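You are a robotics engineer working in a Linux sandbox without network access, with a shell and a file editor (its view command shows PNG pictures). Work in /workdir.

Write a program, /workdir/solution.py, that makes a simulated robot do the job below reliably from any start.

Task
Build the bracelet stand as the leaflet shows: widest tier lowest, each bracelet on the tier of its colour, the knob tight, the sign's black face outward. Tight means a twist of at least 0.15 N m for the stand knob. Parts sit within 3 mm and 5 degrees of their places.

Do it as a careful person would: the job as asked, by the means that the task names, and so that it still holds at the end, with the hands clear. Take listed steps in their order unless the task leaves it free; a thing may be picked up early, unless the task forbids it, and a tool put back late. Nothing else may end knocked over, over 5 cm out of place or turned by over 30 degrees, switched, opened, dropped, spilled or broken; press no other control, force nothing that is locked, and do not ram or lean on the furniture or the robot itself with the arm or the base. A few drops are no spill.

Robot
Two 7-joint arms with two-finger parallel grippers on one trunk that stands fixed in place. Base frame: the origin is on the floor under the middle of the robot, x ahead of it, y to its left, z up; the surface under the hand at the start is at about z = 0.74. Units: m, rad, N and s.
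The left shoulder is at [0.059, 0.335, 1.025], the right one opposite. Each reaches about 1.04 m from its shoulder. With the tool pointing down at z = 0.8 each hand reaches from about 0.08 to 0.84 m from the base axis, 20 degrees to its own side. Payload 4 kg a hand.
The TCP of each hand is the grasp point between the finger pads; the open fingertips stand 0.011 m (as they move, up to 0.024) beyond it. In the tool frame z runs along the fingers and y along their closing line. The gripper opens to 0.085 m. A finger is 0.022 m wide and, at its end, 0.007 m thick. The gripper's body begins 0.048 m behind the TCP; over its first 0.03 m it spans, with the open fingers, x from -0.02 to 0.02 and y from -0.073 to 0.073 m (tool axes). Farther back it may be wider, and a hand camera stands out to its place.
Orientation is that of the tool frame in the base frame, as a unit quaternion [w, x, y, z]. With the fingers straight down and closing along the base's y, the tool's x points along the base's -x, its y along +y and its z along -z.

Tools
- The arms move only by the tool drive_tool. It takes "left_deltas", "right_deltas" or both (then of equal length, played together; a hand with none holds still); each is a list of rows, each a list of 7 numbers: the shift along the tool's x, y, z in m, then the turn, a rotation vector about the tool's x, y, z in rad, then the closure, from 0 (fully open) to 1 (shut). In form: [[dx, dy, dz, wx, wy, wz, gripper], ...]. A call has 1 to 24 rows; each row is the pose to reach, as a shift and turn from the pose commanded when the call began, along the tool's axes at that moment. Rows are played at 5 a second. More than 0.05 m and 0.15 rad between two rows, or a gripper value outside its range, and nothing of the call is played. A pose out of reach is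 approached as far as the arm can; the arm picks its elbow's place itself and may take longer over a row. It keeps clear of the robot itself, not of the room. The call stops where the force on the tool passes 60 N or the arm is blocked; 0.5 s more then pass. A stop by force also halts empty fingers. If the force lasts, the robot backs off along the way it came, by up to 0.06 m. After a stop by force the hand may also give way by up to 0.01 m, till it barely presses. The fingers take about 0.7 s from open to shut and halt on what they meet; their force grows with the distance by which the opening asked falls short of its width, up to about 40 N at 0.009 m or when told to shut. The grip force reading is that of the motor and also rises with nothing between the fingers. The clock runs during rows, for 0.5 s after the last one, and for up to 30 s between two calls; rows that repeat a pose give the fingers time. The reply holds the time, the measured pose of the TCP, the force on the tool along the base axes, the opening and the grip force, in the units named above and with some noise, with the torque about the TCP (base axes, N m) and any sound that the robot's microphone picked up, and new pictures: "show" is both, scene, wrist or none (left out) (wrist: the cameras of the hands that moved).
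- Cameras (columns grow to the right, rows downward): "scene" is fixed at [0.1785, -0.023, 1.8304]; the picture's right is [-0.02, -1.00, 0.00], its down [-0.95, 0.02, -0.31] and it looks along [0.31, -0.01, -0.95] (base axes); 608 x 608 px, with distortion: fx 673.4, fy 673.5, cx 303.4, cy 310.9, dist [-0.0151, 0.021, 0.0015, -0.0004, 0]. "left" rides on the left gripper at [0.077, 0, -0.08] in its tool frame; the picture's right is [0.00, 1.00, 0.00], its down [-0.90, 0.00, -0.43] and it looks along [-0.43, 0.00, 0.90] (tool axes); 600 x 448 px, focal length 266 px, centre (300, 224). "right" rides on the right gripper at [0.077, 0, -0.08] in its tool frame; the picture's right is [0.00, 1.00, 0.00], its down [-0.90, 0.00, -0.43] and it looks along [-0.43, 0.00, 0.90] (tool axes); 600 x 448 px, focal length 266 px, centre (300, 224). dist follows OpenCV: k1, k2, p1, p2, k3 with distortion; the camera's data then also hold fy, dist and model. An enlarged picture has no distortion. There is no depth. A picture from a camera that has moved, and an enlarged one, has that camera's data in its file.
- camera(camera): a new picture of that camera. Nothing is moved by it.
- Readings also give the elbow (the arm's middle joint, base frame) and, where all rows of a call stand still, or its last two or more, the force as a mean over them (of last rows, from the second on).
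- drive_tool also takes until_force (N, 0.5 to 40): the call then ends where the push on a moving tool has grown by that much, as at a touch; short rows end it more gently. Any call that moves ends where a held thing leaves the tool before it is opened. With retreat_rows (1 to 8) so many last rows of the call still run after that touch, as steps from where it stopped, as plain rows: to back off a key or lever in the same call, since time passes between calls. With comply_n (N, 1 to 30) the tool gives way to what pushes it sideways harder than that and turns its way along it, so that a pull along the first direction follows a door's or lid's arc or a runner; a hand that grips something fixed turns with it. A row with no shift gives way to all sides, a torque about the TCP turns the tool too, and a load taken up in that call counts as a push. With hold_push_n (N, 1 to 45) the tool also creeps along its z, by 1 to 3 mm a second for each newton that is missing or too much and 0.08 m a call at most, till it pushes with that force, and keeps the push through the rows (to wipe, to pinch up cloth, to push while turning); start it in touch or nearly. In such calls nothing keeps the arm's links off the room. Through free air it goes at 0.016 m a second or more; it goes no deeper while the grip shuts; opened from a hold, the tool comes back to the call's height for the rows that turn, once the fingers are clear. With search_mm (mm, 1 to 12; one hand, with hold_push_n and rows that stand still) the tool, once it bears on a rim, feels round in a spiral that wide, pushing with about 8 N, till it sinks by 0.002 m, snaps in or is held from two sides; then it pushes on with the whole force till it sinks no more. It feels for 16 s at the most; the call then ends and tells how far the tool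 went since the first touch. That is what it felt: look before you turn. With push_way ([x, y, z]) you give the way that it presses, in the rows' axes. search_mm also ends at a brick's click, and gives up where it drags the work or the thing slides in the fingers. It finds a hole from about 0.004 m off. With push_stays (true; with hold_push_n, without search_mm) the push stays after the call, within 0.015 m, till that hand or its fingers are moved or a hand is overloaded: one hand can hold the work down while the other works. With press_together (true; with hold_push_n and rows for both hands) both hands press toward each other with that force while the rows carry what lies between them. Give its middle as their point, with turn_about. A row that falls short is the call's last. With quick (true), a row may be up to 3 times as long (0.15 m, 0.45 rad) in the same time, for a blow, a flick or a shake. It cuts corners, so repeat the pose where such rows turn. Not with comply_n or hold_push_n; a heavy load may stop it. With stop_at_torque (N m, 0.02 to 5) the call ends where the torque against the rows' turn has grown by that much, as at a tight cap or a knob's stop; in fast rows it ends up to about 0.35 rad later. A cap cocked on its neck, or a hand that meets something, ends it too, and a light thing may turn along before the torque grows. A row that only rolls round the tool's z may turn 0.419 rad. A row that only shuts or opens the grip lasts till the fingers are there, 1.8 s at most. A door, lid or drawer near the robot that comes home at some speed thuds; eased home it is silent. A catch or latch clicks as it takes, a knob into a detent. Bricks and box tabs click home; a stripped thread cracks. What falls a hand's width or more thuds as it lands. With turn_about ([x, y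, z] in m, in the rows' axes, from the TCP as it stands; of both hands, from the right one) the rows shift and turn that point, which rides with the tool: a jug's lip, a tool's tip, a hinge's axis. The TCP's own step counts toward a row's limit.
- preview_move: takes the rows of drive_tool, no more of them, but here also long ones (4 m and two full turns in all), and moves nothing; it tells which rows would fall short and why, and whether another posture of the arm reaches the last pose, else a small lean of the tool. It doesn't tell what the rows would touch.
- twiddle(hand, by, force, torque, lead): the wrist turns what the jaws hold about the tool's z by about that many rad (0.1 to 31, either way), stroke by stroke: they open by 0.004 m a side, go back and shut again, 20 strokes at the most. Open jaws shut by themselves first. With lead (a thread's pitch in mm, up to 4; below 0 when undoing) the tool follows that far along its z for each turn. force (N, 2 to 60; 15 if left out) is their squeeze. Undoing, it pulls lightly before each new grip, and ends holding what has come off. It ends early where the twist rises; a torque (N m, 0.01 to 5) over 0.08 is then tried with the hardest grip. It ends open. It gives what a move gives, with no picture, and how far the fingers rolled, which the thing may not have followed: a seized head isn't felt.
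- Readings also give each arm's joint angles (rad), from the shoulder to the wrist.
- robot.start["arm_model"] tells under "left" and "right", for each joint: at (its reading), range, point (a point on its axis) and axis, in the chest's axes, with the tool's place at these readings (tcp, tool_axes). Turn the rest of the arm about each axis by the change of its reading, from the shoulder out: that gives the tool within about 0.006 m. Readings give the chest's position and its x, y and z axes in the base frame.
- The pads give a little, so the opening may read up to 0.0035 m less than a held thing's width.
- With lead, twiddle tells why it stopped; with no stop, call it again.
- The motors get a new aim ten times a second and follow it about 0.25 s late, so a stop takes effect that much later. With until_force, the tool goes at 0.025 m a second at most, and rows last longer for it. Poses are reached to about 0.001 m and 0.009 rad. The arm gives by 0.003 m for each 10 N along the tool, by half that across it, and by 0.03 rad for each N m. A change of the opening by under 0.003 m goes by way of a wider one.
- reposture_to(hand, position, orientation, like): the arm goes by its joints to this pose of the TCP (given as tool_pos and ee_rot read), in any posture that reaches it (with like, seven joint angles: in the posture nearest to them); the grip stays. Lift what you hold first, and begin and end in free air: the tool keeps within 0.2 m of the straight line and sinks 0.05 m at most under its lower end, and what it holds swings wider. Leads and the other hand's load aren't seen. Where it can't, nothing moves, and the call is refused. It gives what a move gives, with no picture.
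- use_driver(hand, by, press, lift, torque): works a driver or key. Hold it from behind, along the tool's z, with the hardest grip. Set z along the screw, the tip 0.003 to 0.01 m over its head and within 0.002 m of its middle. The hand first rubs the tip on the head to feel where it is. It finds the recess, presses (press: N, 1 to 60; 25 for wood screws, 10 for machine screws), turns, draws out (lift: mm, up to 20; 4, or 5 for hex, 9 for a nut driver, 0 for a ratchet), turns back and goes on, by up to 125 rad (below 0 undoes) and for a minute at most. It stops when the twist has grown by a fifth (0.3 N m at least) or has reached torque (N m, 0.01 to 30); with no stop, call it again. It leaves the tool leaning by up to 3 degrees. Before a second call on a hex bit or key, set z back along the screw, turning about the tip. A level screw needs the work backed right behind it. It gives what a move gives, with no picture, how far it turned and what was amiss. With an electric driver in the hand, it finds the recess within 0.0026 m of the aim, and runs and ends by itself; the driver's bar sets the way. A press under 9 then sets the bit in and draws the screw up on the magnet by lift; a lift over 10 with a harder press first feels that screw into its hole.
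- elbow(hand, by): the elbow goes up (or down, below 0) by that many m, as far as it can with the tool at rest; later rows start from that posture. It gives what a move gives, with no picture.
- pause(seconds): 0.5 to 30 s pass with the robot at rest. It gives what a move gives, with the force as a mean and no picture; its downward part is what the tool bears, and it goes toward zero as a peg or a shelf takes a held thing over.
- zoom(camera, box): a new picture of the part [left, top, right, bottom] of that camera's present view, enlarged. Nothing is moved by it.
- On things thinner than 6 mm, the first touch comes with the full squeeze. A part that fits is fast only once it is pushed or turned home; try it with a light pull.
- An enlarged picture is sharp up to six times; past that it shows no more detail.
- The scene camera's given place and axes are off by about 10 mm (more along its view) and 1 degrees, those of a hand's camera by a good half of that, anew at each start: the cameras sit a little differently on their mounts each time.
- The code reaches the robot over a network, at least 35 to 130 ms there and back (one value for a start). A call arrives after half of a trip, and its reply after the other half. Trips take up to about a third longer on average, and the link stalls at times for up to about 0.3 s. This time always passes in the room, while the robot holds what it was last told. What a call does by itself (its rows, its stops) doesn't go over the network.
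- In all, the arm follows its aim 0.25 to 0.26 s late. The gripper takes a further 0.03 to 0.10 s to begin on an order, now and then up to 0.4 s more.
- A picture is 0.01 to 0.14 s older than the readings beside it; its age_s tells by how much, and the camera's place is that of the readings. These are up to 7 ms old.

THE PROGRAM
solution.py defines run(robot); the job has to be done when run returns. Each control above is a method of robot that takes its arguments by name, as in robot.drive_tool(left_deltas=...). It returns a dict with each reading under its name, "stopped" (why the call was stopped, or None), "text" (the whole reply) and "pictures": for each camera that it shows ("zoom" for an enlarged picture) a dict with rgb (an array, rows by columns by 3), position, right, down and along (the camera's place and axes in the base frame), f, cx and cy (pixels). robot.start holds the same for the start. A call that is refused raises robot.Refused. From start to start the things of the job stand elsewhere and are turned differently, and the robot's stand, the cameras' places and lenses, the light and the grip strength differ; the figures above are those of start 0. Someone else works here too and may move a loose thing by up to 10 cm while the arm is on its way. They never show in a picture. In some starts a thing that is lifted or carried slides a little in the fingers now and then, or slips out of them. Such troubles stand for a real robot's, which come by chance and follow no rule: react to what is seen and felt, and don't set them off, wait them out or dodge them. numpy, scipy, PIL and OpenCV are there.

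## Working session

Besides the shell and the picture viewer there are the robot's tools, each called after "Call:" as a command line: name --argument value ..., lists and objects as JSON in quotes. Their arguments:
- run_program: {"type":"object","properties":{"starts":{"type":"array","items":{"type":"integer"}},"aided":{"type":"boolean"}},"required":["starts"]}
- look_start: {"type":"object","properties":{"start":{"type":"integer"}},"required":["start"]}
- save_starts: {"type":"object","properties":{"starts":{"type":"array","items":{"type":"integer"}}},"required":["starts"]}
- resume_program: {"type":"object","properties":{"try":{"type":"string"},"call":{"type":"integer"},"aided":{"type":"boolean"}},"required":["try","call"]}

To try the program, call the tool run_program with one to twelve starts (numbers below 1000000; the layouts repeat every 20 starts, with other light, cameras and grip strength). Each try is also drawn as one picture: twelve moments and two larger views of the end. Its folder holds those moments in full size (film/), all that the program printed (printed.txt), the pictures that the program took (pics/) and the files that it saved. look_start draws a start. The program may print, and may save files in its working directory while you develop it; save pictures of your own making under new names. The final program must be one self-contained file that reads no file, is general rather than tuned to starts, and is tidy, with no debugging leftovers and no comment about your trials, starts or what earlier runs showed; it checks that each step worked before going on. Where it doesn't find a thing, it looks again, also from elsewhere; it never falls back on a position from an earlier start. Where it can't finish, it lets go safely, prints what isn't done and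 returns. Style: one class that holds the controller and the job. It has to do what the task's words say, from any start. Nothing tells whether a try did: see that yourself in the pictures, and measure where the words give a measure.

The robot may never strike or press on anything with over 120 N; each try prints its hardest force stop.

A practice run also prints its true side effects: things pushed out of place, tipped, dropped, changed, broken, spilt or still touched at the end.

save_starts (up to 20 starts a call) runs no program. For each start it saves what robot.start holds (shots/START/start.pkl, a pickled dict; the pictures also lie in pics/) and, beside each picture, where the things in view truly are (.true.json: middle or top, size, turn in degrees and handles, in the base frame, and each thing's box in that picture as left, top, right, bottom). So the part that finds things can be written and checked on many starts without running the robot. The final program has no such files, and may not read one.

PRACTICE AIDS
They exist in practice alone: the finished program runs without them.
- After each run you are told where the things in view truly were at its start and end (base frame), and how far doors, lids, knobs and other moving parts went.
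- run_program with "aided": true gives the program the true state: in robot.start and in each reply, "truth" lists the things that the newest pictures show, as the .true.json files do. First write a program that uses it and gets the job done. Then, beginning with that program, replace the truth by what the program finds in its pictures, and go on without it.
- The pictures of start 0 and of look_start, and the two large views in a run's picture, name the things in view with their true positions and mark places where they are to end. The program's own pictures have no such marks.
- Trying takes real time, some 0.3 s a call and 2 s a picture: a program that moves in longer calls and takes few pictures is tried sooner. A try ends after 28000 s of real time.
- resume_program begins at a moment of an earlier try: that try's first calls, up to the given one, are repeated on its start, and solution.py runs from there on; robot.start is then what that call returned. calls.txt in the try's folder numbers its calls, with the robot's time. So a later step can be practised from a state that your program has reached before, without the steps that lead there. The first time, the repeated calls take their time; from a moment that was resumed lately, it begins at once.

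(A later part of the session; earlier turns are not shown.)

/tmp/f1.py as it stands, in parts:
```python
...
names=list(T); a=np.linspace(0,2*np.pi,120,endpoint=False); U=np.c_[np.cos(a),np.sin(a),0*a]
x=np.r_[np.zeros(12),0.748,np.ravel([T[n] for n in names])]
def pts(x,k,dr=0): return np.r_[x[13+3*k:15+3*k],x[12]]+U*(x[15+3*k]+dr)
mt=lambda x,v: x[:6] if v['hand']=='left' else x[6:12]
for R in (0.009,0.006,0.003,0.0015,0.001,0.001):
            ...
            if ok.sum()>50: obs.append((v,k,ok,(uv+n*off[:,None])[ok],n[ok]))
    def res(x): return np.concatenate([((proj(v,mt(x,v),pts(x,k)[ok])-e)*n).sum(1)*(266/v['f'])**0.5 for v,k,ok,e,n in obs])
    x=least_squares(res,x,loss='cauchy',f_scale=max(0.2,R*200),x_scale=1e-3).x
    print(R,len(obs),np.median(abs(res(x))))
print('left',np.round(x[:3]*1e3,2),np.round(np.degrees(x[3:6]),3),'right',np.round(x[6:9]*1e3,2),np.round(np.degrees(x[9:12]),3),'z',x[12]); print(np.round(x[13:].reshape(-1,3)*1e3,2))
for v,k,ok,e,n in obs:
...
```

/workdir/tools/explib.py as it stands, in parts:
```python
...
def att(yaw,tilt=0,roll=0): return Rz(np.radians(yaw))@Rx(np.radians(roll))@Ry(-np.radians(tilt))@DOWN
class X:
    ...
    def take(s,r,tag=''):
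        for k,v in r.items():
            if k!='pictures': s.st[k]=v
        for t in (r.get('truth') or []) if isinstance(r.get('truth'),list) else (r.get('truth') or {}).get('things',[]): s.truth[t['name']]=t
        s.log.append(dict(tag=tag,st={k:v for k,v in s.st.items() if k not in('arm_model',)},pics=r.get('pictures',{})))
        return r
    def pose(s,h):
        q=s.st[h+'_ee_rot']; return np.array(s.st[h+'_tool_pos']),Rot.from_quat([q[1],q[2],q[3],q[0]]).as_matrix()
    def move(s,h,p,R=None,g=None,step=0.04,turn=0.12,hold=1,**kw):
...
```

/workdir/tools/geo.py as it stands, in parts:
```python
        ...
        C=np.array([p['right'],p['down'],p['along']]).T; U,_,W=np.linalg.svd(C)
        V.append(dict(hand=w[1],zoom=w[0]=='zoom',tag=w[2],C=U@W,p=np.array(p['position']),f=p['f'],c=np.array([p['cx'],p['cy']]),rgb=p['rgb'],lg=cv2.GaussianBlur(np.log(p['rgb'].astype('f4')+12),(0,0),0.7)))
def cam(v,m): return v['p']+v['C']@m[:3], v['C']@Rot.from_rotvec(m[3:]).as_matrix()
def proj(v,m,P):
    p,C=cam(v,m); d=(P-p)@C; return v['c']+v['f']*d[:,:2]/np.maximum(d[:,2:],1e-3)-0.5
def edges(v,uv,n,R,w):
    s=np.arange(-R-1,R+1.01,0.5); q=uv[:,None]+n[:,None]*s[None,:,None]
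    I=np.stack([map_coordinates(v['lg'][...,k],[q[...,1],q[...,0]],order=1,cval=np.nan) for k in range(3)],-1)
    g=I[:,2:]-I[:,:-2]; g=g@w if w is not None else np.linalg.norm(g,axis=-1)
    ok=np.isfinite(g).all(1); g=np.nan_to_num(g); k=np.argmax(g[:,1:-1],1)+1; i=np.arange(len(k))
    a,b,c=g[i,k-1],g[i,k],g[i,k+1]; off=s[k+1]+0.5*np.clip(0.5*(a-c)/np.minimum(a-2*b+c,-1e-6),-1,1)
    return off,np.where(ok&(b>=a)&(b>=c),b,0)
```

```bash
cd /workdir; cat > /tmp/f2.py <<'E'
import sys; sys.path.insert(0,'/workdir/tools')
from geo import *
a=np.arctan2(0.431,0.902)
for h in ('left','right'):
    D=[]
    for e in L:
        if e['tag'].startswith('pic '+h):
            st=e['st'];p=e['pics'][h];q=st[h+'_ee_rot'];R=Rot.from_quat([*q[1:],q[0]]).as_matrix()
            C=np.array([p['right'],p['down'],p['along']]).T
            D.append((st['clock'],np.array(st[h+'_tool_pos']),R,p['position'],C))
    def res(x):
        M=Rot.from_rotvec(x[3:6]).as_matrix()@np.array([[0,1,0],[-np.cos(a),0,-np.sin(a)],[-np.sin(a),0,np.cos(a)]]).T; o=[]
        for t,T,R,p,C in D:
            Rt=C@M.T
            o.append(np.r_[(p-Rt@x[:3]-T-x[6:9])*1e3,(Rot.from_matrix(Rt@R.T).as_rotvec()-x[9:12])*1e3*0.1])
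        return np.array(o)
    x=least_squares(lambda x:res(x).ravel(),np.zeros(12),x_scale=1e-3).x
    print(h,np.round(x*1e3,2),np.round(res(x).std(0),3)); print(np.round(res(x)[:,:3].T,1))
E
python3 /tmp/f2.py
python3 - <<'E'
s=open('/tmp/f1.py').read()
s=s.replace("np.ravel([T[n] for n in names])]","np.ravel([T[n] for n in names]),np.zeros(10)]")
s=s.replace("mt=lambda x,v: x[:6] if v['hand']=='left' else x[6:12]","""def mt(x,v):
    m,b=(x[:6],x[28:31]) if v['hand']=='left' else (x[6:12],x[31:34])
    sh=0 if v['hand']=='left' else v['C'].T@x[35:38]
    return np.r_[m[:3]+sh,m[3:]+v['C'].T@b]""")
s=s.replace("-e)*n).sum(1)*(266/v['f'])**0.5 for v,k,ok,e,n in obs])","-e)*n).sum(1)*(266/v['f'])**0.5+x[34]*1e3*(266/v['f'])**0.5 for v,k,ok,e,n in obs]+[x[28:34]*300,x[35:38]*300])")
s=s.replace("x[13:].reshape(-1,3)*1e3,2))","x[13:28].reshape(-1,3)*1e3,2),np.round(x[28:]*1e3,2))")
s=s.replace("np.log(p['rgb']","np.log(p['rgb']")
open('/tmp/f3.py','w').write(s)
E
python3 /tmp/f3.py
```

```text
left [ 7.699e+01  2.000e-02 -7.987e+01  6.000e-02  8.800e-01  6.000e-01
  5.100e-01 -6.900e-01 -2.000e-02 -1.500e+00 -3.800e-01  4.900e-01] [0.162 0.124 0.187 0.082 0.058 0.087]
[[ 0.  -0.1  0.2 -0.2  0.1  0.2  0.1 -0.  -0.1 -0.1 -0.3  0.2  0.1 -0.1]
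 [-0.1  0.1 -0.2 -0.  -0.1  0.1  0.1  0.2  0.1  0.  -0.1 -0.1  0.   0. ]
 [ 0.  -0.3 -0.  -0.2 -0.3 -0.3  0.   0.1  0.1  0.2  0.2  0.2  0.2 -0. ]]
right [ 7.692e+01 -6.000e-02 -7.996e+01  3.400e-01  9.300e-01 -1.150e+00
 -1.050e+00  2.400e-01 -7.000e-02 -1.450e+00 -2.400e-01 -1.610e+00] [0.177 0.158 0.103 0.09  0.063 0.08 ]
[[-0.1  0.2  0.1  0.   0.  -0.  -0.3  0.2  0.   0.3 -0.2  0.3  0.3 -0.3
   0.2 -0.1 -0.2 -0.1 -0.1 -0.1]
 [-0.1  0.1  0.1 -0.2  0.1 -0.2  0.1  0.2  0.4 -0.3 -0.1 -0.  -0.1 -0.1
   0.1  0.   0.   0.   0.1  0. ]
 [ 0.1  0.  -0.1  0.1  0.1 -0.  -0.   0.   0.1  0.1 -0.   0.2 -0.1 -0.2
   0.2 -0.2 -0.  -0.  -0.  -0. ]]
0.009 60 0.14803124957768138
0.006 60 0.1448831279301908
0.003 60 0.14112943636808467
0.0015 60 0.13945271901789386
0.001 60 0.13674016212969553
0.001 60 0.13682995990038943
left [-0.7   0.41 -0.8 ] [0.016 0.07  0.122] right [-2.54  2.23  0.2 ] [-0.098  0.42   0.221] z 0.7492170883901228
[[ 427.97  257.49   51.83]
 [ 523.8  -196.36   48.91]
 [ 548.63   99.57   46.05]
 [ 392.35 -352.89   43.04]
 [ 750.59  270.35   40.21]] [ 1.18  0.15  0.61  0.97  0.76  0.73 -0.42  1.77 -0.75 -0.05]
left poke yellow 120 [ 0.08 -0.05  0.17]
left purple purple 120 [-0.1   0.05  0.07]
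left purple purple 120 [0.1  0.05 0.03]
left purple purple 97 [-0.03 -0.01  0.06]
left white white 113 [ 0.16 -0.16  0.15]
left white white 99 [-0.    0.02  0.07]
left white white 120 [-0.05 -0.1   0.13]
left base teal 99 [-0.07 -0.04  0.2 ]
right base yellow 51 [0.04 0.11 0.22]
right teal teal 120 [ 0.03 -0.02  0.07]
right teal teal 109 [-0.07  0.    0.07]
right pink pink 120 [0.   0.03 0.13]
right pink pink 105 [ 0.01 -0.01  0.14]
```

```bash
cd /workdir; cat > /tmp/f4.py <<'E'
import sys; sys.path.insert(0,'/workdir/tools')
from geo import *
X=np.load('/tmp/x.npy')
def mt(v):
    x=X; m,b=(x[:6],x[28:31]) if v['hand']=='left' else (x[6:12],x[31:34])
    sh=0 if v['hand']=='left' else v['C'].T@x[35:38]
    return np.r_[m[:3]+sh,m[3:]+v['C'].T@b]
a=np.linspace(0,2*np.pi,121)
def circ(r,z): return np.c_[r*np.cos(a),r*np.sin(a),z+0*a]
def poly(P,n=14):
    return [np.linspace(P[i],P[(i+1)%len(P)],n+4)[2:-2] for i in range(len(P))]
def rect(w,l,z,y0=0): return poly(np.array([[-w/2,y0-l/2,z],[w/2,y0-l/2,z],[w/2,y0+l/2,z],[-w/2,y0+l/2,z]]))
tiles=[]
def fit(tag,pose,par,model,Rs=(1.5,1,0.6,0.4),fixpose=()):
    vs=[v for v in V if v['zoom'] and v['tag']==tag]; x=np.r_[pose,list(par.values())].astype(float); x0=x.copy()
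    def curves(x):
        R=Rot.from_euler('z',x[2],degrees=True).as_matrix()
        return [(c@R.T+[x[0],x[1],740])*1e-3 for c in model(dict(zip(par,x[3:])))]
    for R in Rs:
        obs=[]
        for v in vs:
            for k,P in enumerate(curves(x)):
                uv=proj(v,mt(v),P); t=np.gradient(uv,axis=0); n=np.c_[t[:,1],-t[:,0]]; n/=np.linalg.norm(n,axis=1)[:,None]+1e-9
                off,g=edges(v,uv,n,max(1.5,round(R*v['f']/200)),None); ok=g>0.03
                obs.append((v,k,ok,(uv+n*off[:,None])[ok],n[ok],np.minimum(g[ok],0.15)/0.15))
        def res(x):
            c=curves(x); return np.concatenate([((proj(v,mt(v),c[k][ok])-e)*n).sum(1)*w for v,k,ok,e,n,w in obs]+[(x-x0)*0.1,(x-x0)[list(fixpose)]*100])
        x=least_squares(res,x,loss='cauchy',f_scale=0.5).x
    print(tag,np.round(x[:3],2),dict(zip(par,np.round(x[3:],2).tolist())))
    for v in vs[:3]:
        im=cv2.resize(v['rgb'],None,fx=1,fy=1).copy()
        for P in curves(x):
            for q in proj(v,mt(v),P): 
                q=np.round(q).astype(int)
                if 0<=q[0]<600 and 0<=q[1]<448: im[q[1],q[0]:q[0]+2]=(255,0,0)
        tiles.append(im[:,60:540])
tier=lambda p:[circ(p['rf'],9.2),circ(p['rh'],p['zh']),circ(p['rb'],9.2)]+rect(p['w'],p['w'],p['zp'])+rect(p['w'],p['w'],p['zh'])
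fit('purple',(427.97,257.49,-149),dict(rf=51.7,rh=23,rb=23,zh=33,w=15,zp=43),tier,fixpose=(0,1))
fit('teal',(523.8,-196.36,-87),dict(rf=48.8,rh=21.5,rb=21.5,zh=33,w=15,zp=43),tier,fixpose=(0,1))
fit('pink',(392.35,-352.9,-80),dict(rf=42.9,rh=18,rb=18,zh=33,w=15,zp=43),tier,fixpose=(0,1))
fit('white',(750.6,270.35,0),dict(rf=40.1,rh=17,rb=17,zh=33,rs=3.5,zs=62),lambda p:[circ(p['rf'],9.2),circ(p['rh'],p['zh']),circ(p['rb'],9.2),circ(p['rs'],p['zs'])],fixpose=(0,1))
fit('base',(456.5,-63.5,-90),dict(w=124,l=162,z=23,yp=20,wp=15,zp=34,ys=-64,ws=71,ls=6),lambda p:rect(p['w'],p['l'],p['z'])+rect(p['wp'],p['wp'],p['zp'],p['yp'])+rect(p['ws'],p['ls'],p['z'],p['ys']),Rs=(4,3,2,1,0.7))
fit('disc',(654.5,-228.5,0),dict(r=39,z=6,rh=17,zh=18,ro=4.5),lambda p:[circ(p['r'],p['z']),circ(p['rh'],p['zh']),circ(p['ro'],p['zh'])],Rs=(3,2,1,0.6,0.4))
a12=np.arange(12)*np.pi/6
fit('knob',(606.5,-78.5,65),dict(r=14,z=16,z0=5),lambda p:poly(np.c_[p['r']*np.cos(a12),p['r']*np.sin(a12),p['z']+0*a12],5)+poly(np.c_[p['r']*np.cos(a12),p['r']*np.sin(a12),p['z0']+0*a12],5),Rs=(2,1,0.6,0.4))
fit('sign',(658.5,24.5,-90),dict(w=70,t=5,z=56,zh=18,wh=94,lh=28),lambda p:rect(p['w'],p['t'],p['z'])+rect(p['wh'],p['lh'],p['zh'])+[np.linspace([s*p['w']/2,-p['t']/2,20],[s*p['w']/2,-p['t']/2,54],14) for s in(-1,1)],Rs=(3,2,1,0.6,0.4))
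sel=[1,2,9,10,11,14,15,17,18,20,21,22]
print(len(tiles))
cv2.imwrite('/tmp/a.png',np.vstack([np.hstack([tiles[min(i,len(tiles)-1)] for i in sel[k:k+4]]) for k in (0,4,8)])[...,::-1])
E
python3 /tmp/f4.py
```

```text
purple [ 427.94  257.54 -148.91] {'rf': 51.86, 'rh': 23.8, 'rb': 24.43, 'zh': 32.45, 'w': 16.08, 'zp': 42.04}
teal [ 523.77 -196.39  -86.99] {'rf': 48.89, 'rh': 22.18, 'rb': 22.8, 'zh': 32.49, 'w': 15.7, 'zp': 42.01}
pink [ 392.31 -352.9   -81.1 ] {'rf': 42.92, 'rh': 18.97, 'rb': 19.51, 'zh': 32.37, 'w': 15.86, 'zp': 42.09}
white [ 7.5060e+02  2.7031e+02 -2.0000e-02] {'rf': 40.02, 'rh': 17.35, 'rb': 17.83, 'zh': 32.58, 'rs': 2.98, 'zs': 62.01}
base [456.76 -64.   -89.83] {'w': 123.51, 'l': 161.51, 'z': 23.98, 'yp': 19.11, 'wp': 15.7, 'zp': 33.55, 'ys': -66.71, 'ws': 71.16, 'ls': 0.02}
disc [ 6.5450e+02 -2.2825e+02 -5.7000e-01] {'r': 39.95, 'z': 5.96, 'rh': 16.95, 'zh': 17.97, 'ro': 4.54}
knob [606.45 -78.22  65.32] {'r': 14.0, 'z': 17.85, 'z0': 5.82}
sign [658.65  24.64 -89.85] {'w': 69.35, 't': 4.3, 'z': 55.46, 'zh': 13.61, 'wh': 95.74, 'lh': 32.23}
22
```

View /tmp/a.png

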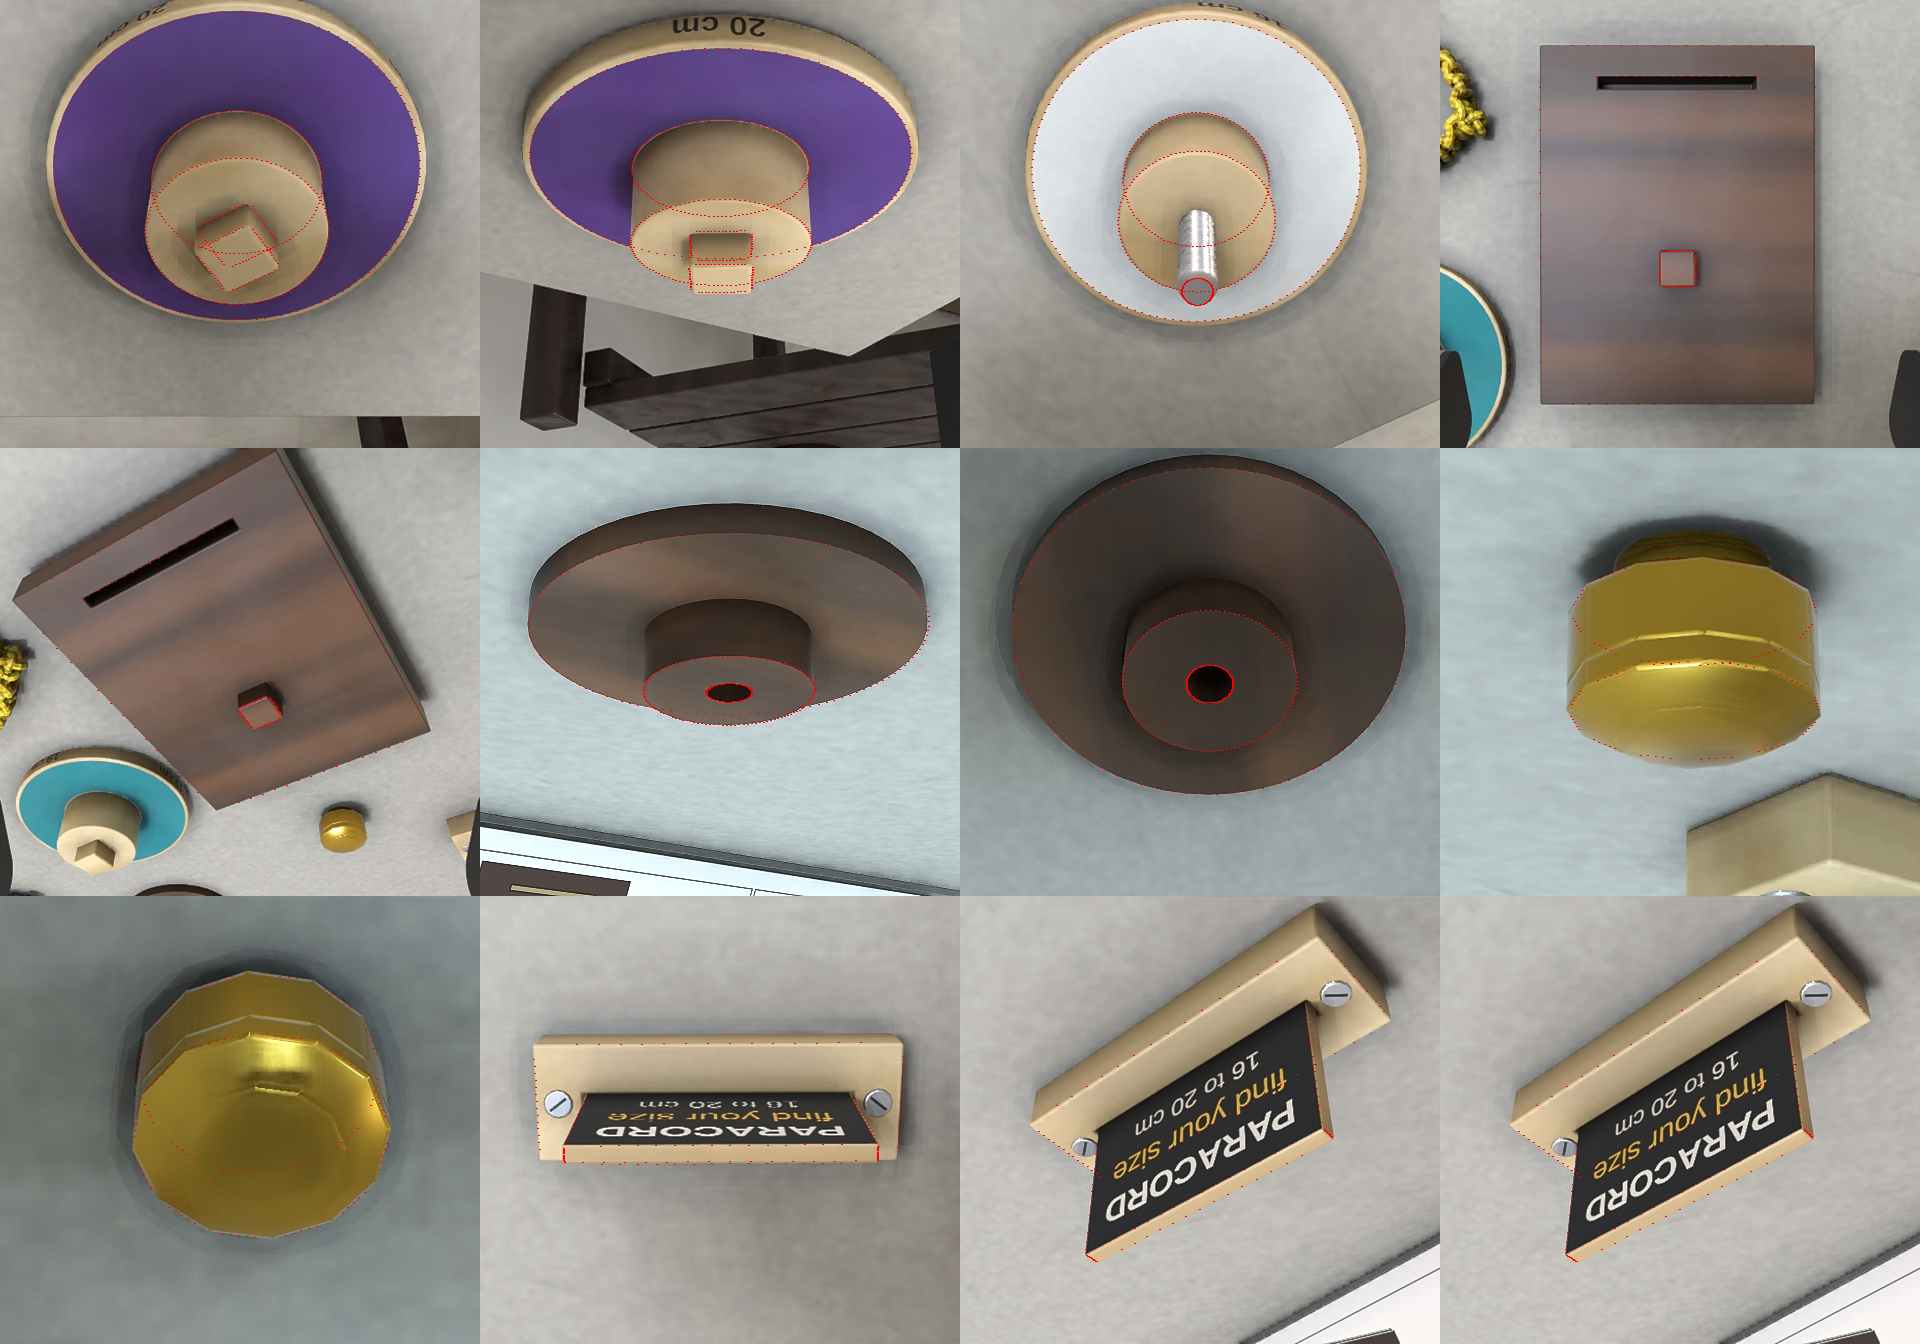

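```bash
cd /workdir
cat > /tmp/f5.py <<'E'
exec(open('/tmp/f4.py').read().split("tier=lambda")[0])
fit('base',(456.76,-64,-89.9),dict(w=123.5,l=161.5,z=24,ys=-63.7,ws=71,ls=6),lambda p:rect(p['w'],p['l'],p['z'])+rect(p['ws'],p['ls'],p['z'],p['ys']),Rs=(1,0.7,0.7))
out=[]
for v in V:
    if v['zoom'] and v['tag'].endswith('br'):
        c={'teal br':(409.5,105.5,-145),'white br':(808.5,-344.5,17),'purple br':(590.5,-344.5,104)}[v['tag']]
        g=np.arange(-55,55,0.25); A,B=np.meshgrid(g,-g); R=Rot.from_euler('z',c[2],degrees=True).as_matrix()
        P=(np.stack([A,B,0*A],-1).reshape(-1,3)@R.T+[c[0],c[1],740+12])*1e-3
        uv=proj(v,mt(v),P).reshape(*A.shape,2).astype('f4'); im=cv2.remap(v['rgb'],uv[...,0],uv[...,1],cv2.INTER_LINEAR)
        for r in (25,30,35,40,45,50): cv2.circle(im,(220,220),r*4,(255,0,0),1)
        im[220,:]=(255,0,0); im[:,220]=(255,0,0); out.append(im); print(v['tag'],np.round(R.T@(v['p']*1e3-[c[0],c[1],740])))
cv2.imwrite('/tmp/a.png',np.hstack(out[:4])[...,::-1])
E
python3 /tmp/f5.py
cat > /tmp/e.py <<'E'
def run(robot):
    x=X(robot); rng=np.random.default_rng(1)
    x.move('right',[0.35,-0.5,1.1])
    def err(p,R):
        p1,R1=x.pose('left'); return p-p1,Rot.from_matrix(R@R1.T).as_rotvec()
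    def send(rows,**k): x.take(robot.drive_tool(left_deltas=[[*map(float,r),0.] for r in rows],**k))
    def drive(p,R,n):
        e,w=err(p,R); R1=x.pose('left')[1]; d=np.r_[R1.T@e,R1.T@w]; s=np.arange(1,n+1)/n; s=s*s*(3-2*s); send([d*k for k in s])
    for mode in ('one','one','one','half','half','half','slow','slow','slow','hold','hold','hold','uf','uf','uf','dither','dither','dither','down','down','down'):
        p=np.array([0.45,0.05,0.98])+rng.uniform(-0.06,0.06,3); R=att(rng.uniform(0,60),rng.uniform(-5,10)); drive(p,R,12); o=[]
        for it in range(6):
            e,w=err(p,R); o.append('%4.1f/%4.1f/%.2f'%(np.linalg.norm(e[:2])*1e3,e[2]*1e3,np.degrees(np.linalg.norm(w))))
            if it==5: break
            R1=x.pose('left')[1]; d=np.r_[R1.T@e,R1.T@w]
            if mode=='one': send([d])
            if mode=='half': send([d*0.6])
            if mode=='slow': send([d*k/5 for k in range(1,6)])
            if mode=='hold': send([d]*5)
            if mode=='uf': send([d],until_force=20)
            if mode=='dither': send([d+np.r_[np.cos(k*2.1),np.sin(k*2.1),np.cos(k*2.9),0,0,0]*0.003*(1-k/9) for k in range(10)])
            if mode=='down': p=p-[0,0,0.005]; d[:3]+=R1.T@[0,0,-0.005]; send([d/2,d])
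        print(mode,'  '.join(o))
E
cat tools/explib.py /tmp/e.py > solution.py
```

```text
base [456.84 -63.93 -89.84] {'w': 123.6, 'l': 161.63, 'z': 23.67, 'ys': -63.89, 'ws': 71.27, 'ls': 5.93}
teal br [  1.   2. 210.]
teal br [ 90. 129. 165.]
white br [-125.   37.  161.]
purple br [  3.  -1. 208.]
purple br [-173.   47.  137.]
```

Call:
run_program --starts '[1]'

```text
start 1: the program ran to its end; ended at 200 s after 127 calls; force stops 0; side effects: none; picture: runs/006_start1/film.png
truly, at the start (base frame, m): stand base middle [0.454, 0.007, 0.757], turned -93.0 degrees; purple tier middle [0.358, 0.346, 0.761], turned 90.0 degrees; purple sample bracelet middle [0.481, -0.275, 0.749], turned 123.0 degrees; teal tier middle [0.461, -0.138, 0.761], turned -77.0 degrees; teal sample bracelet middle [0.326, 0.178, 0.749], turned -16.0 degrees; yellow tier middle [0.486, 0.167, 0.761], turned 154.0 degrees; yellow sample bracelet middle [0.272, -0.018, 0.749], turned 170.0 degrees; pink tier middle [0.347, -0.298, 0.761], turned -104.0 degrees; pink sample bracelet middle [0.531, 0.301, 0.749], turned 115.0 degrees; white tier middle [0.642, 0.3, 0.771], turned -92.0 degrees; white sample bracelet middle [0.618, -0.226, 0.749], turned 18.0 degrees; top disc middle [0.631, -0.092, 0.749], turned -122.0 degrees; size sign middle [0.608, 0.075, 0.77], turned -90.0 degrees; stand knob middle [0.619, 0.213, 0.75], turned -159.0 degrees; red buckle socket middle [0.571, -0.473, 0.746], turned -175.0 degrees; bracelet stand leaflet middle [0.818, -0.062, 0.873], turned -95.0 degrees
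truly, at the end (base frame, m): stand base middle [0.454, 0.007, 0.757], turned -93.0 degrees; purple tier middle [0.358, 0.346, 0.761], turned 90.0 degrees; purple sample bracelet middle [0.481, -0.275, 0.749], turned 123.0 degrees; teal tier middle [0.461, -0.138, 0.761], turned -77.0 degrees; teal sample bracelet middle [0.326, 0.178, 0.749], turned -16.0 degrees; yellow tier middle [0.486, 0.167, 0.761], turned 154.0 degrees; yellow sample bracelet middle [0.272, -0.018, 0.749], turned 170.0 degrees; pink tier middle [0.347, -0.298, 0.761], turned -104.0 degrees; pink sample bracelet middle [0.531, 0.301, 0.749], turned 115.0 degrees; white tier middle [0.642, 0.3, 0.771], turned -92.0 degrees; white sample bracelet middle [0.618, -0.226, 0.749], turned 18.0 degrees; top disc middle [0.631, -0.092, 0.749], turned -122.0 degrees; size sign middle [0.608, 0.075, 0.77], turned -90.0 degrees; stand knob middle [0.619, 0.213, 0.75], turned -159.0 degrees; bracelet stand leaflet middle [0.818, -0.062, 0.873], turned -95.0 degrees; red buckle socket middle [0.571, -0.473, 0.746], turned -175.0 degrees
move right [ 0.35 -0.5   1.1 ] err mm [-0.9 -0.7 -1. ] deg [ 0.11 -0.11  0.11] F [0.4, 0.1, 0.2] w 0.0853 q [-1.574, 0.634, -1.82, 1.606, 0.616, 1.688, 2.923] t 2.6 None
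one  0.5/-0.0/0.30   0.5/-0.1/0.43   0.7/-0.5/0.35   0.5/ 0.6/0.19   0.4/ 0.4/0.19   1.2/-0.6/0.49
one  0.8/-0.3/0.32   0.7/-0.4/0.50   1.2/ 0.9/0.45   0.4/-0.3/0.25   0.7/-0.4/0.26   0.7/-0.1/0.26
one  0.2/ 0.6/0.33   0.6/-0.0/0.46   0.3/ 0.3/0.36   0.3/-0.7/0.42   0.5/-0.2/0.63   0.0/ 0.3/0.44
half  1.6/ 0.3/0.23   0.6/ 0.1/0.36   0.6/-0.1/0.14   0.5/ 0.6/0.24   0.7/-0.2/0.36   0.5/-0.4/0.24
half  1.9/ 0.1/0.39   0.4/ 0.3/0.45   0.8/ 0.2/0.33   0.4/ 0.0/0.36   0.8/-0.1/0.34   1.4/-0.1/0.34
half  1.5/-0.1/0.49   0.5/-0.6/0.27   0.6/ 0.7/0.27   0.7/-0.5/0.27   0.9/ 0.6/0.27   0.4/-0.4/0.47
slow  0.9/ 0.6/0.34   0.8/ 0.4/0.20   0.8/-0.4/0.20   1.1/-0.4/0.28   1.1/ 0.6/0.10   0.8/-0.7/0.10
slow  0.8/-0.1/0.31   0.7/ 0.0/0.23   0.7/-0.5/0.23   1.0/ 0.1/0.40   0.7/ 0.7/0.42   0.4/-0.2/0.56
slow  0.6/ 0.6/0.50   0.5/-0.7/0.07   0.6/ 0.4/0.07   0.6/ 0.1/0.07   0.6/ 0.2/0.07   0.7/ 0.6/0.43
hold  0.4/-0.8/0.13   0.1/ 0.1/0.13   0.1/-0.0/0.13   0.9/-1.0/0.34   0.1/ 0.4/0.13   0.1/ 0.3/0.13
hold  0.1/-0.3/0.34   0.4/ 0.7/0.25   0.4/ 0.8/0.25   0.6/-0.3/0.28   0.4/-0.3/0.28   0.6/-0.4/0.25
hold  1.1/ 0.2/0.31   1.0/ 0.6/0.15   0.1/-0.4/0.28   0.1/ 0.2/0.23   0.1/-0.1/0.28   0.2/-0.1/0.23
uf  0.4/ 1.5/0.15   0.2/-1.0/0.41   0.2/-0.1/0.15   0.3/ 0.1/0.35   1.1/-0.3/0.15   0.9/ 0.2/0.15
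uf  1.0/ 0.6/0.51   0.6/ 0.3/0.20   0.6/-0.7/0.34   0.6/ 0.6/0.25   0.7/-0.8/0.43   0.8/ 0.5/0.09
uf  1.7/-0.5/0.22   1.1/ 0.3/0.20   0.8/ 0.7/0.22   0.5/-0.7/0.22   0.8/ 0.2/0.57   0.6/ 0.3/0.43
dither  1.0/-0.1/0.52   0.1/-0.3/0.30   0.3/ 0.6/0.32   0.3/-0.2/0.43   0.7/-0.5/0.36   0.8/ 0.2/0.24
dither  1.6/ 0.5/0.23   0.9/-0.8/0.42   0.1/ 0.4/0.42   0.2/ 0.2/0.23   0.6/ 0.0/0.42   0.3/-0.3/0.48
dither  1.1/ 0.0/0.54   0.5/ 0.0/0.54   0.5/ 0.4/0.50   0.8/-0.8/0.41   0.5/ 0.5/0.35   0.4/ 0.0/0.35
down  1.8/-1.3/0.18   1.3/ 0.7/0.18   0.4/-0.2/0.18   0.4/-0.1/0.47   0.6/ 0.2/0.29   0.5/-0.5/0.55
down  0.8/ 0.5/0.38   0.9/ 0.8/0.34   0.9/ 0.6/0.27   0.6/-1.2/0.27   1.0/-0.2/0.42   0.4/ 0.7/0.25
down  0.5/ 0.3/0.35   0.5/ 0.5/0.34   0.4/-0.3/0.40   0.4/-1.3/0.35   0.6/ 0.6/0.21   0.9/-0.3/0.21
```

View /tmp/a.png

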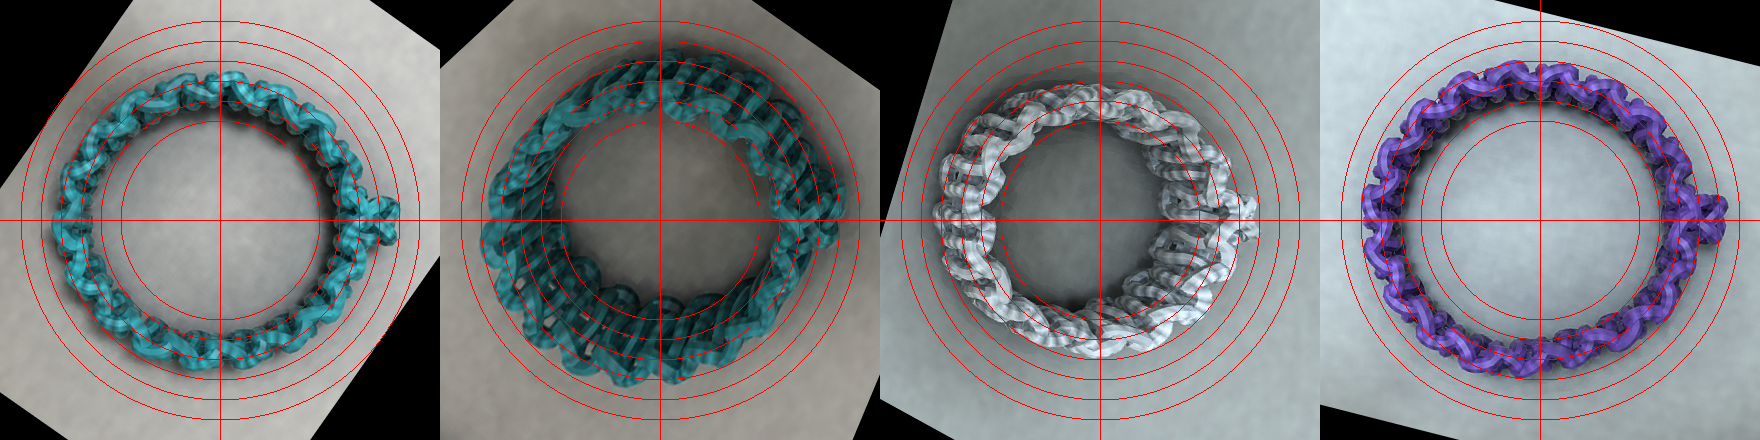

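```bash
cd /workdir
cat > /tmp/c.py <<'E'
import pickle,json,numpy as np,cv2
S={}
def proj(p,P):
    d=(P-p['position'])@np.array([p['right'],p['down'],p['along']]).T; n=d[:,:2]/d[:,2:]
    if 'dist' in p:
        k1,k2,p1,p2,k3=p['dist']; r2=(n**2).sum(1,keepdims=True); n=n*(1+k1*r2+k2*r2**2)
    return n*p['f']+[p['cx'],p['cy']]
for i in range(20):
    s=pickle.load(open(f'shots/{i}/start.pkl','rb'))
    for c in ('scene','left','right'):
        p=s['pictures'][c]; im=p['rgb'].astype('f4'); T=json.load(open(f'shots/{i}/pics/000_{c}.true.json'))['things']
        g=np.mgrid[0.3:0.62:0.005,-0.4:0.3:0.005].reshape(2,-1).T; uv=proj(p,np.c_[g,0.74+0*g[:,0]]).astype(int); ok=(uv>0).all(1)&(uv[:,0]<im.shape[1])&(uv[:,1]<im.shape[0]*(1 if c=='scene' else 0.6))
        px=im[uv[ok,1],uv[ok,0]]; px=px[(px.min(1)>0.75*px.max(1))&(px.max(1)>80)]; tab=np.median(px,0); S.setdefault('table',[]).append(tab)
        hsv=cv2.cvtColor(im/tab.astype('f4'),cv2.COLOR_RGB2HSV)
        for t in T:
            b=t['box']; n=t['name']
            if b[0]<3 or b[1]<3 or b[2]>597 or (c!='scene' and b[3]>270) or 'leaf' in n: continue
            ce=np.array(t['centre']); a=np.linspace(0,6.28,40); U=np.c_[np.cos(a),np.sin(a),0*a]
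            o=(np.array([b[0]+b[2],b[1]+b[3]])/2-proj(p,ce[None])[0])*(c=='scene')
            def add(n,P):
                uv=(proj(p,P)+o).astype(int); v=hsv[uv[:,1].clip(0,hsv.shape[0]-1),uv[:,0].clip(0,599)]; S.setdefault(n,[]).append(np.median(v,0))
            if 'tier' in n: add(n,[ce[0],ce[1],0.749]+U*(t['size'][0]/2-0.009)); add('wood',[ce[0],ce[1],0.773]+U*0.013)
            elif 'bracelet' in n: y=np.radians(t['yaw']); add(n,[ce[0]-0.004*np.cos(y),ce[1]-0.004*np.sin(y),0.753]+U*(t['size'][1]/2-0.007))
            elif n in('stand knob','thumb nut'): add(n,ce+U*0.008)
            elif n in('top disc','stand base'): add(n,ce+U*0.028)
for n,v in S.items():
    v=np.array(v); print('%24s'%n,len(v),*[np.round(np.percentile(v[:,k],[0,5,50,95,100]),2 if k else 0) for k in range(3)])
E
python3 /tmp/c.py; python3 - <<'E'
import pickle,numpy as np
s=pickle.load(open('/workdir/shots/0/start.pkl','rb'))
from scipy.spatial.transform import Rotation as Rot
for h in('left','right'):
    m=s['arm_model'][h]; ax=np.array(m['axis']); pt=np.array(m['point']); R=np.eye(3); t=np.zeros(3)
    for a,p,q in zip(ax,pt,m['at']):
        print(h,np.round(R@a,3),np.round(R@p+t,4)); r=Rot.from_rotvec(-a*q).as_matrix(); t=R@(p-r@p)+t; R=R@r
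    print(np.round(R@np.array(m['tool_axes']).T,3),R@m['tcp']+t)
# platform edge from two starts
for i,uv in ((0,[(300,535)]),(1,[(300,450)]),(2,[(300,441)])):
    p=pickle.load(open(f'/workdir/shots/{i}/start.pkl','rb'))['pictures']['scene']
    d=p['along']+p['right']*(uv[0][0]-p['cx'])/p['f']+p['down']*(uv[0][1]-p['cy'])/p['f']
    print(i,[np.round(p['position']+d*(z-p['position'][2])/d[2],3) for z in (0.74,0.87)])
E
```

```text
left [ 0.  0. -1.] [ 0.06    0.33   -0.1284]
left [0. 1. 0.] [ 0.06    0.3353 -0.    ]
left [-0. -0.  1.] [0.06   0.3418 0.2103]
left [-0.  1. -0.] [0.06   0.3354 0.4208]
left [-0.  0.  1.] [0.06   0.329  0.6292]
left [-0.  1. -0.] [0.06   0.3289 0.7352]
left [-0.  0.  1.] [0.06   0.3287 0.9027]
[[-1.  0. -0.]
 [-0. -1.  0.]
 [-0.  0.  1.]] [0.05984325 0.32872489 1.04466335]
right [0. 0. 1.] [ 0.06   -0.33   -0.1284]
right [0. 1. 0.] [ 0.06   -0.3353  0.    ]
right [ 0. -0. -1.] [ 0.06   -0.3418  0.2104]
right [-0.  1. -0.] [ 0.06   -0.3354  0.4208]
right [ 0.  0. -1.] [ 0.06   -0.3291  0.6292]
right [-0.  1.  0.] [ 0.06   -0.3289  0.7352]
right [ 0.  0. -1.] [ 0.0599 -0.3287  0.9026]
[[-1. -0. -0.]
 [ 0. -1. -0.]
 [-0. -0.  1.]] [ 0.05987991 -0.32865761  1.04467881]
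0 [array([ 0.171, -0.018,  0.74 ]), array([ 0.172, -0.018,  0.87 ])]
1 [array([0.167, 0.044, 0.74 ]), array([0.153, 0.044, 0.87 ])]
2 [array([0.138, 0.059, 0.74 ]), array([0.132, 0.058, 0.87 ])]Traceback (most recent call last):
  File "/tmp/c.py", line 16, in <module>
    b=t['box']; n=t['name']
      ~^^^^^^^
KeyError: 'box'
```

```bash
cd /workdir; sed -i "s/b=t\['box'\]/b=t.get('box',[0,0,0,0])/" /tmp/c.py; python3 /tmp/c.py
```

```text
                   table 60 [118. 133. 152. 183. 218.] [129.   134.85 159.   194.05 219.  ] [130.   131.95 159.   194.3  217.  ]
              stand base 44 [  9.  11.  14. 250. 338.] [0.1  0.12 0.2  0.34 0.36] [0.52 0.53 0.64 0.75 0.77]
             purple tier 27 [220. 234. 259. 261. 262.] [0.11 0.21 0.49 0.5  0.5 ] [0.63 0.67 0.84 0.91 0.93]
                    wood 173 [ 31.  35.  38.  66. 221.] [0.02 0.13 0.24 0.3  0.35] [0.28 0.85 1.14 1.26 1.34]
  purple sample bracelet 38 [221. 226. 256. 259. 260.] [0.05 0.07 0.41 0.48 0.51] [0.49 0.63 0.75 0.9  1.18]
               teal tier 46 [183. 188. 189. 190. 191.] [0.21 0.48 0.61 0.63 0.64] [0.66 0.68 0.79 0.93 0.95]
    teal sample bracelet 28 [189. 189. 190. 200. 203.] [0.07 0.11 0.56 0.59 0.61] [0.5  0.66 0.77 0.89 0.98]
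             yellow tier 46 [ 49.  49.  50.  50. 122.] [0.11 0.56 0.67 0.68 0.69] [1.03 1.12 1.23 1.29 1.32]
  yellow sample bracelet 28 [46. 49. 49. 51. 51.] [0.34 0.49 0.59 0.65 0.68] [0.64 0.68 0.98 1.18 1.19]
               pink tier 25 [324. 325. 326. 328. 329.] [0.24 0.35 0.44 0.47 0.47] [1.12 1.13 1.23 1.37 1.38]
    pink sample bracelet 36 [225. 288. 327. 330. 330.] [0.05 0.09 0.41 0.46 0.46] [0.66 0.72 0.96 1.11 1.11]
              white tier 29 [ 37.  38. 205. 220. 224.] [0.02 0.04 0.08 0.1  0.12] [0.65 0.72 1.09 1.35 1.42]
   white sample bracelet 26 [212. 213. 217. 221. 236.] [0.03 0.03 0.05 0.07 0.09] [0.44 0.49 1.03 1.31 1.36]
                top disc 38 [11. 13. 17. 20. 21.] [0.14 0.17 0.22 0.27 0.31] [0.38 0.4  0.51 0.58 0.59]
              stand knob 46 [ 41.  41.  43.  45. 169.] [0.02 0.34 0.7  0.74 0.74] [0.71 0.75 0.93 1.03 1.08]
               thumb nut 5 [40. 40. 42. 43. 43.] [0.63 0.64 0.7  0.71 0.71] [0.71 0.73 0.86 0.94 0.95]
```

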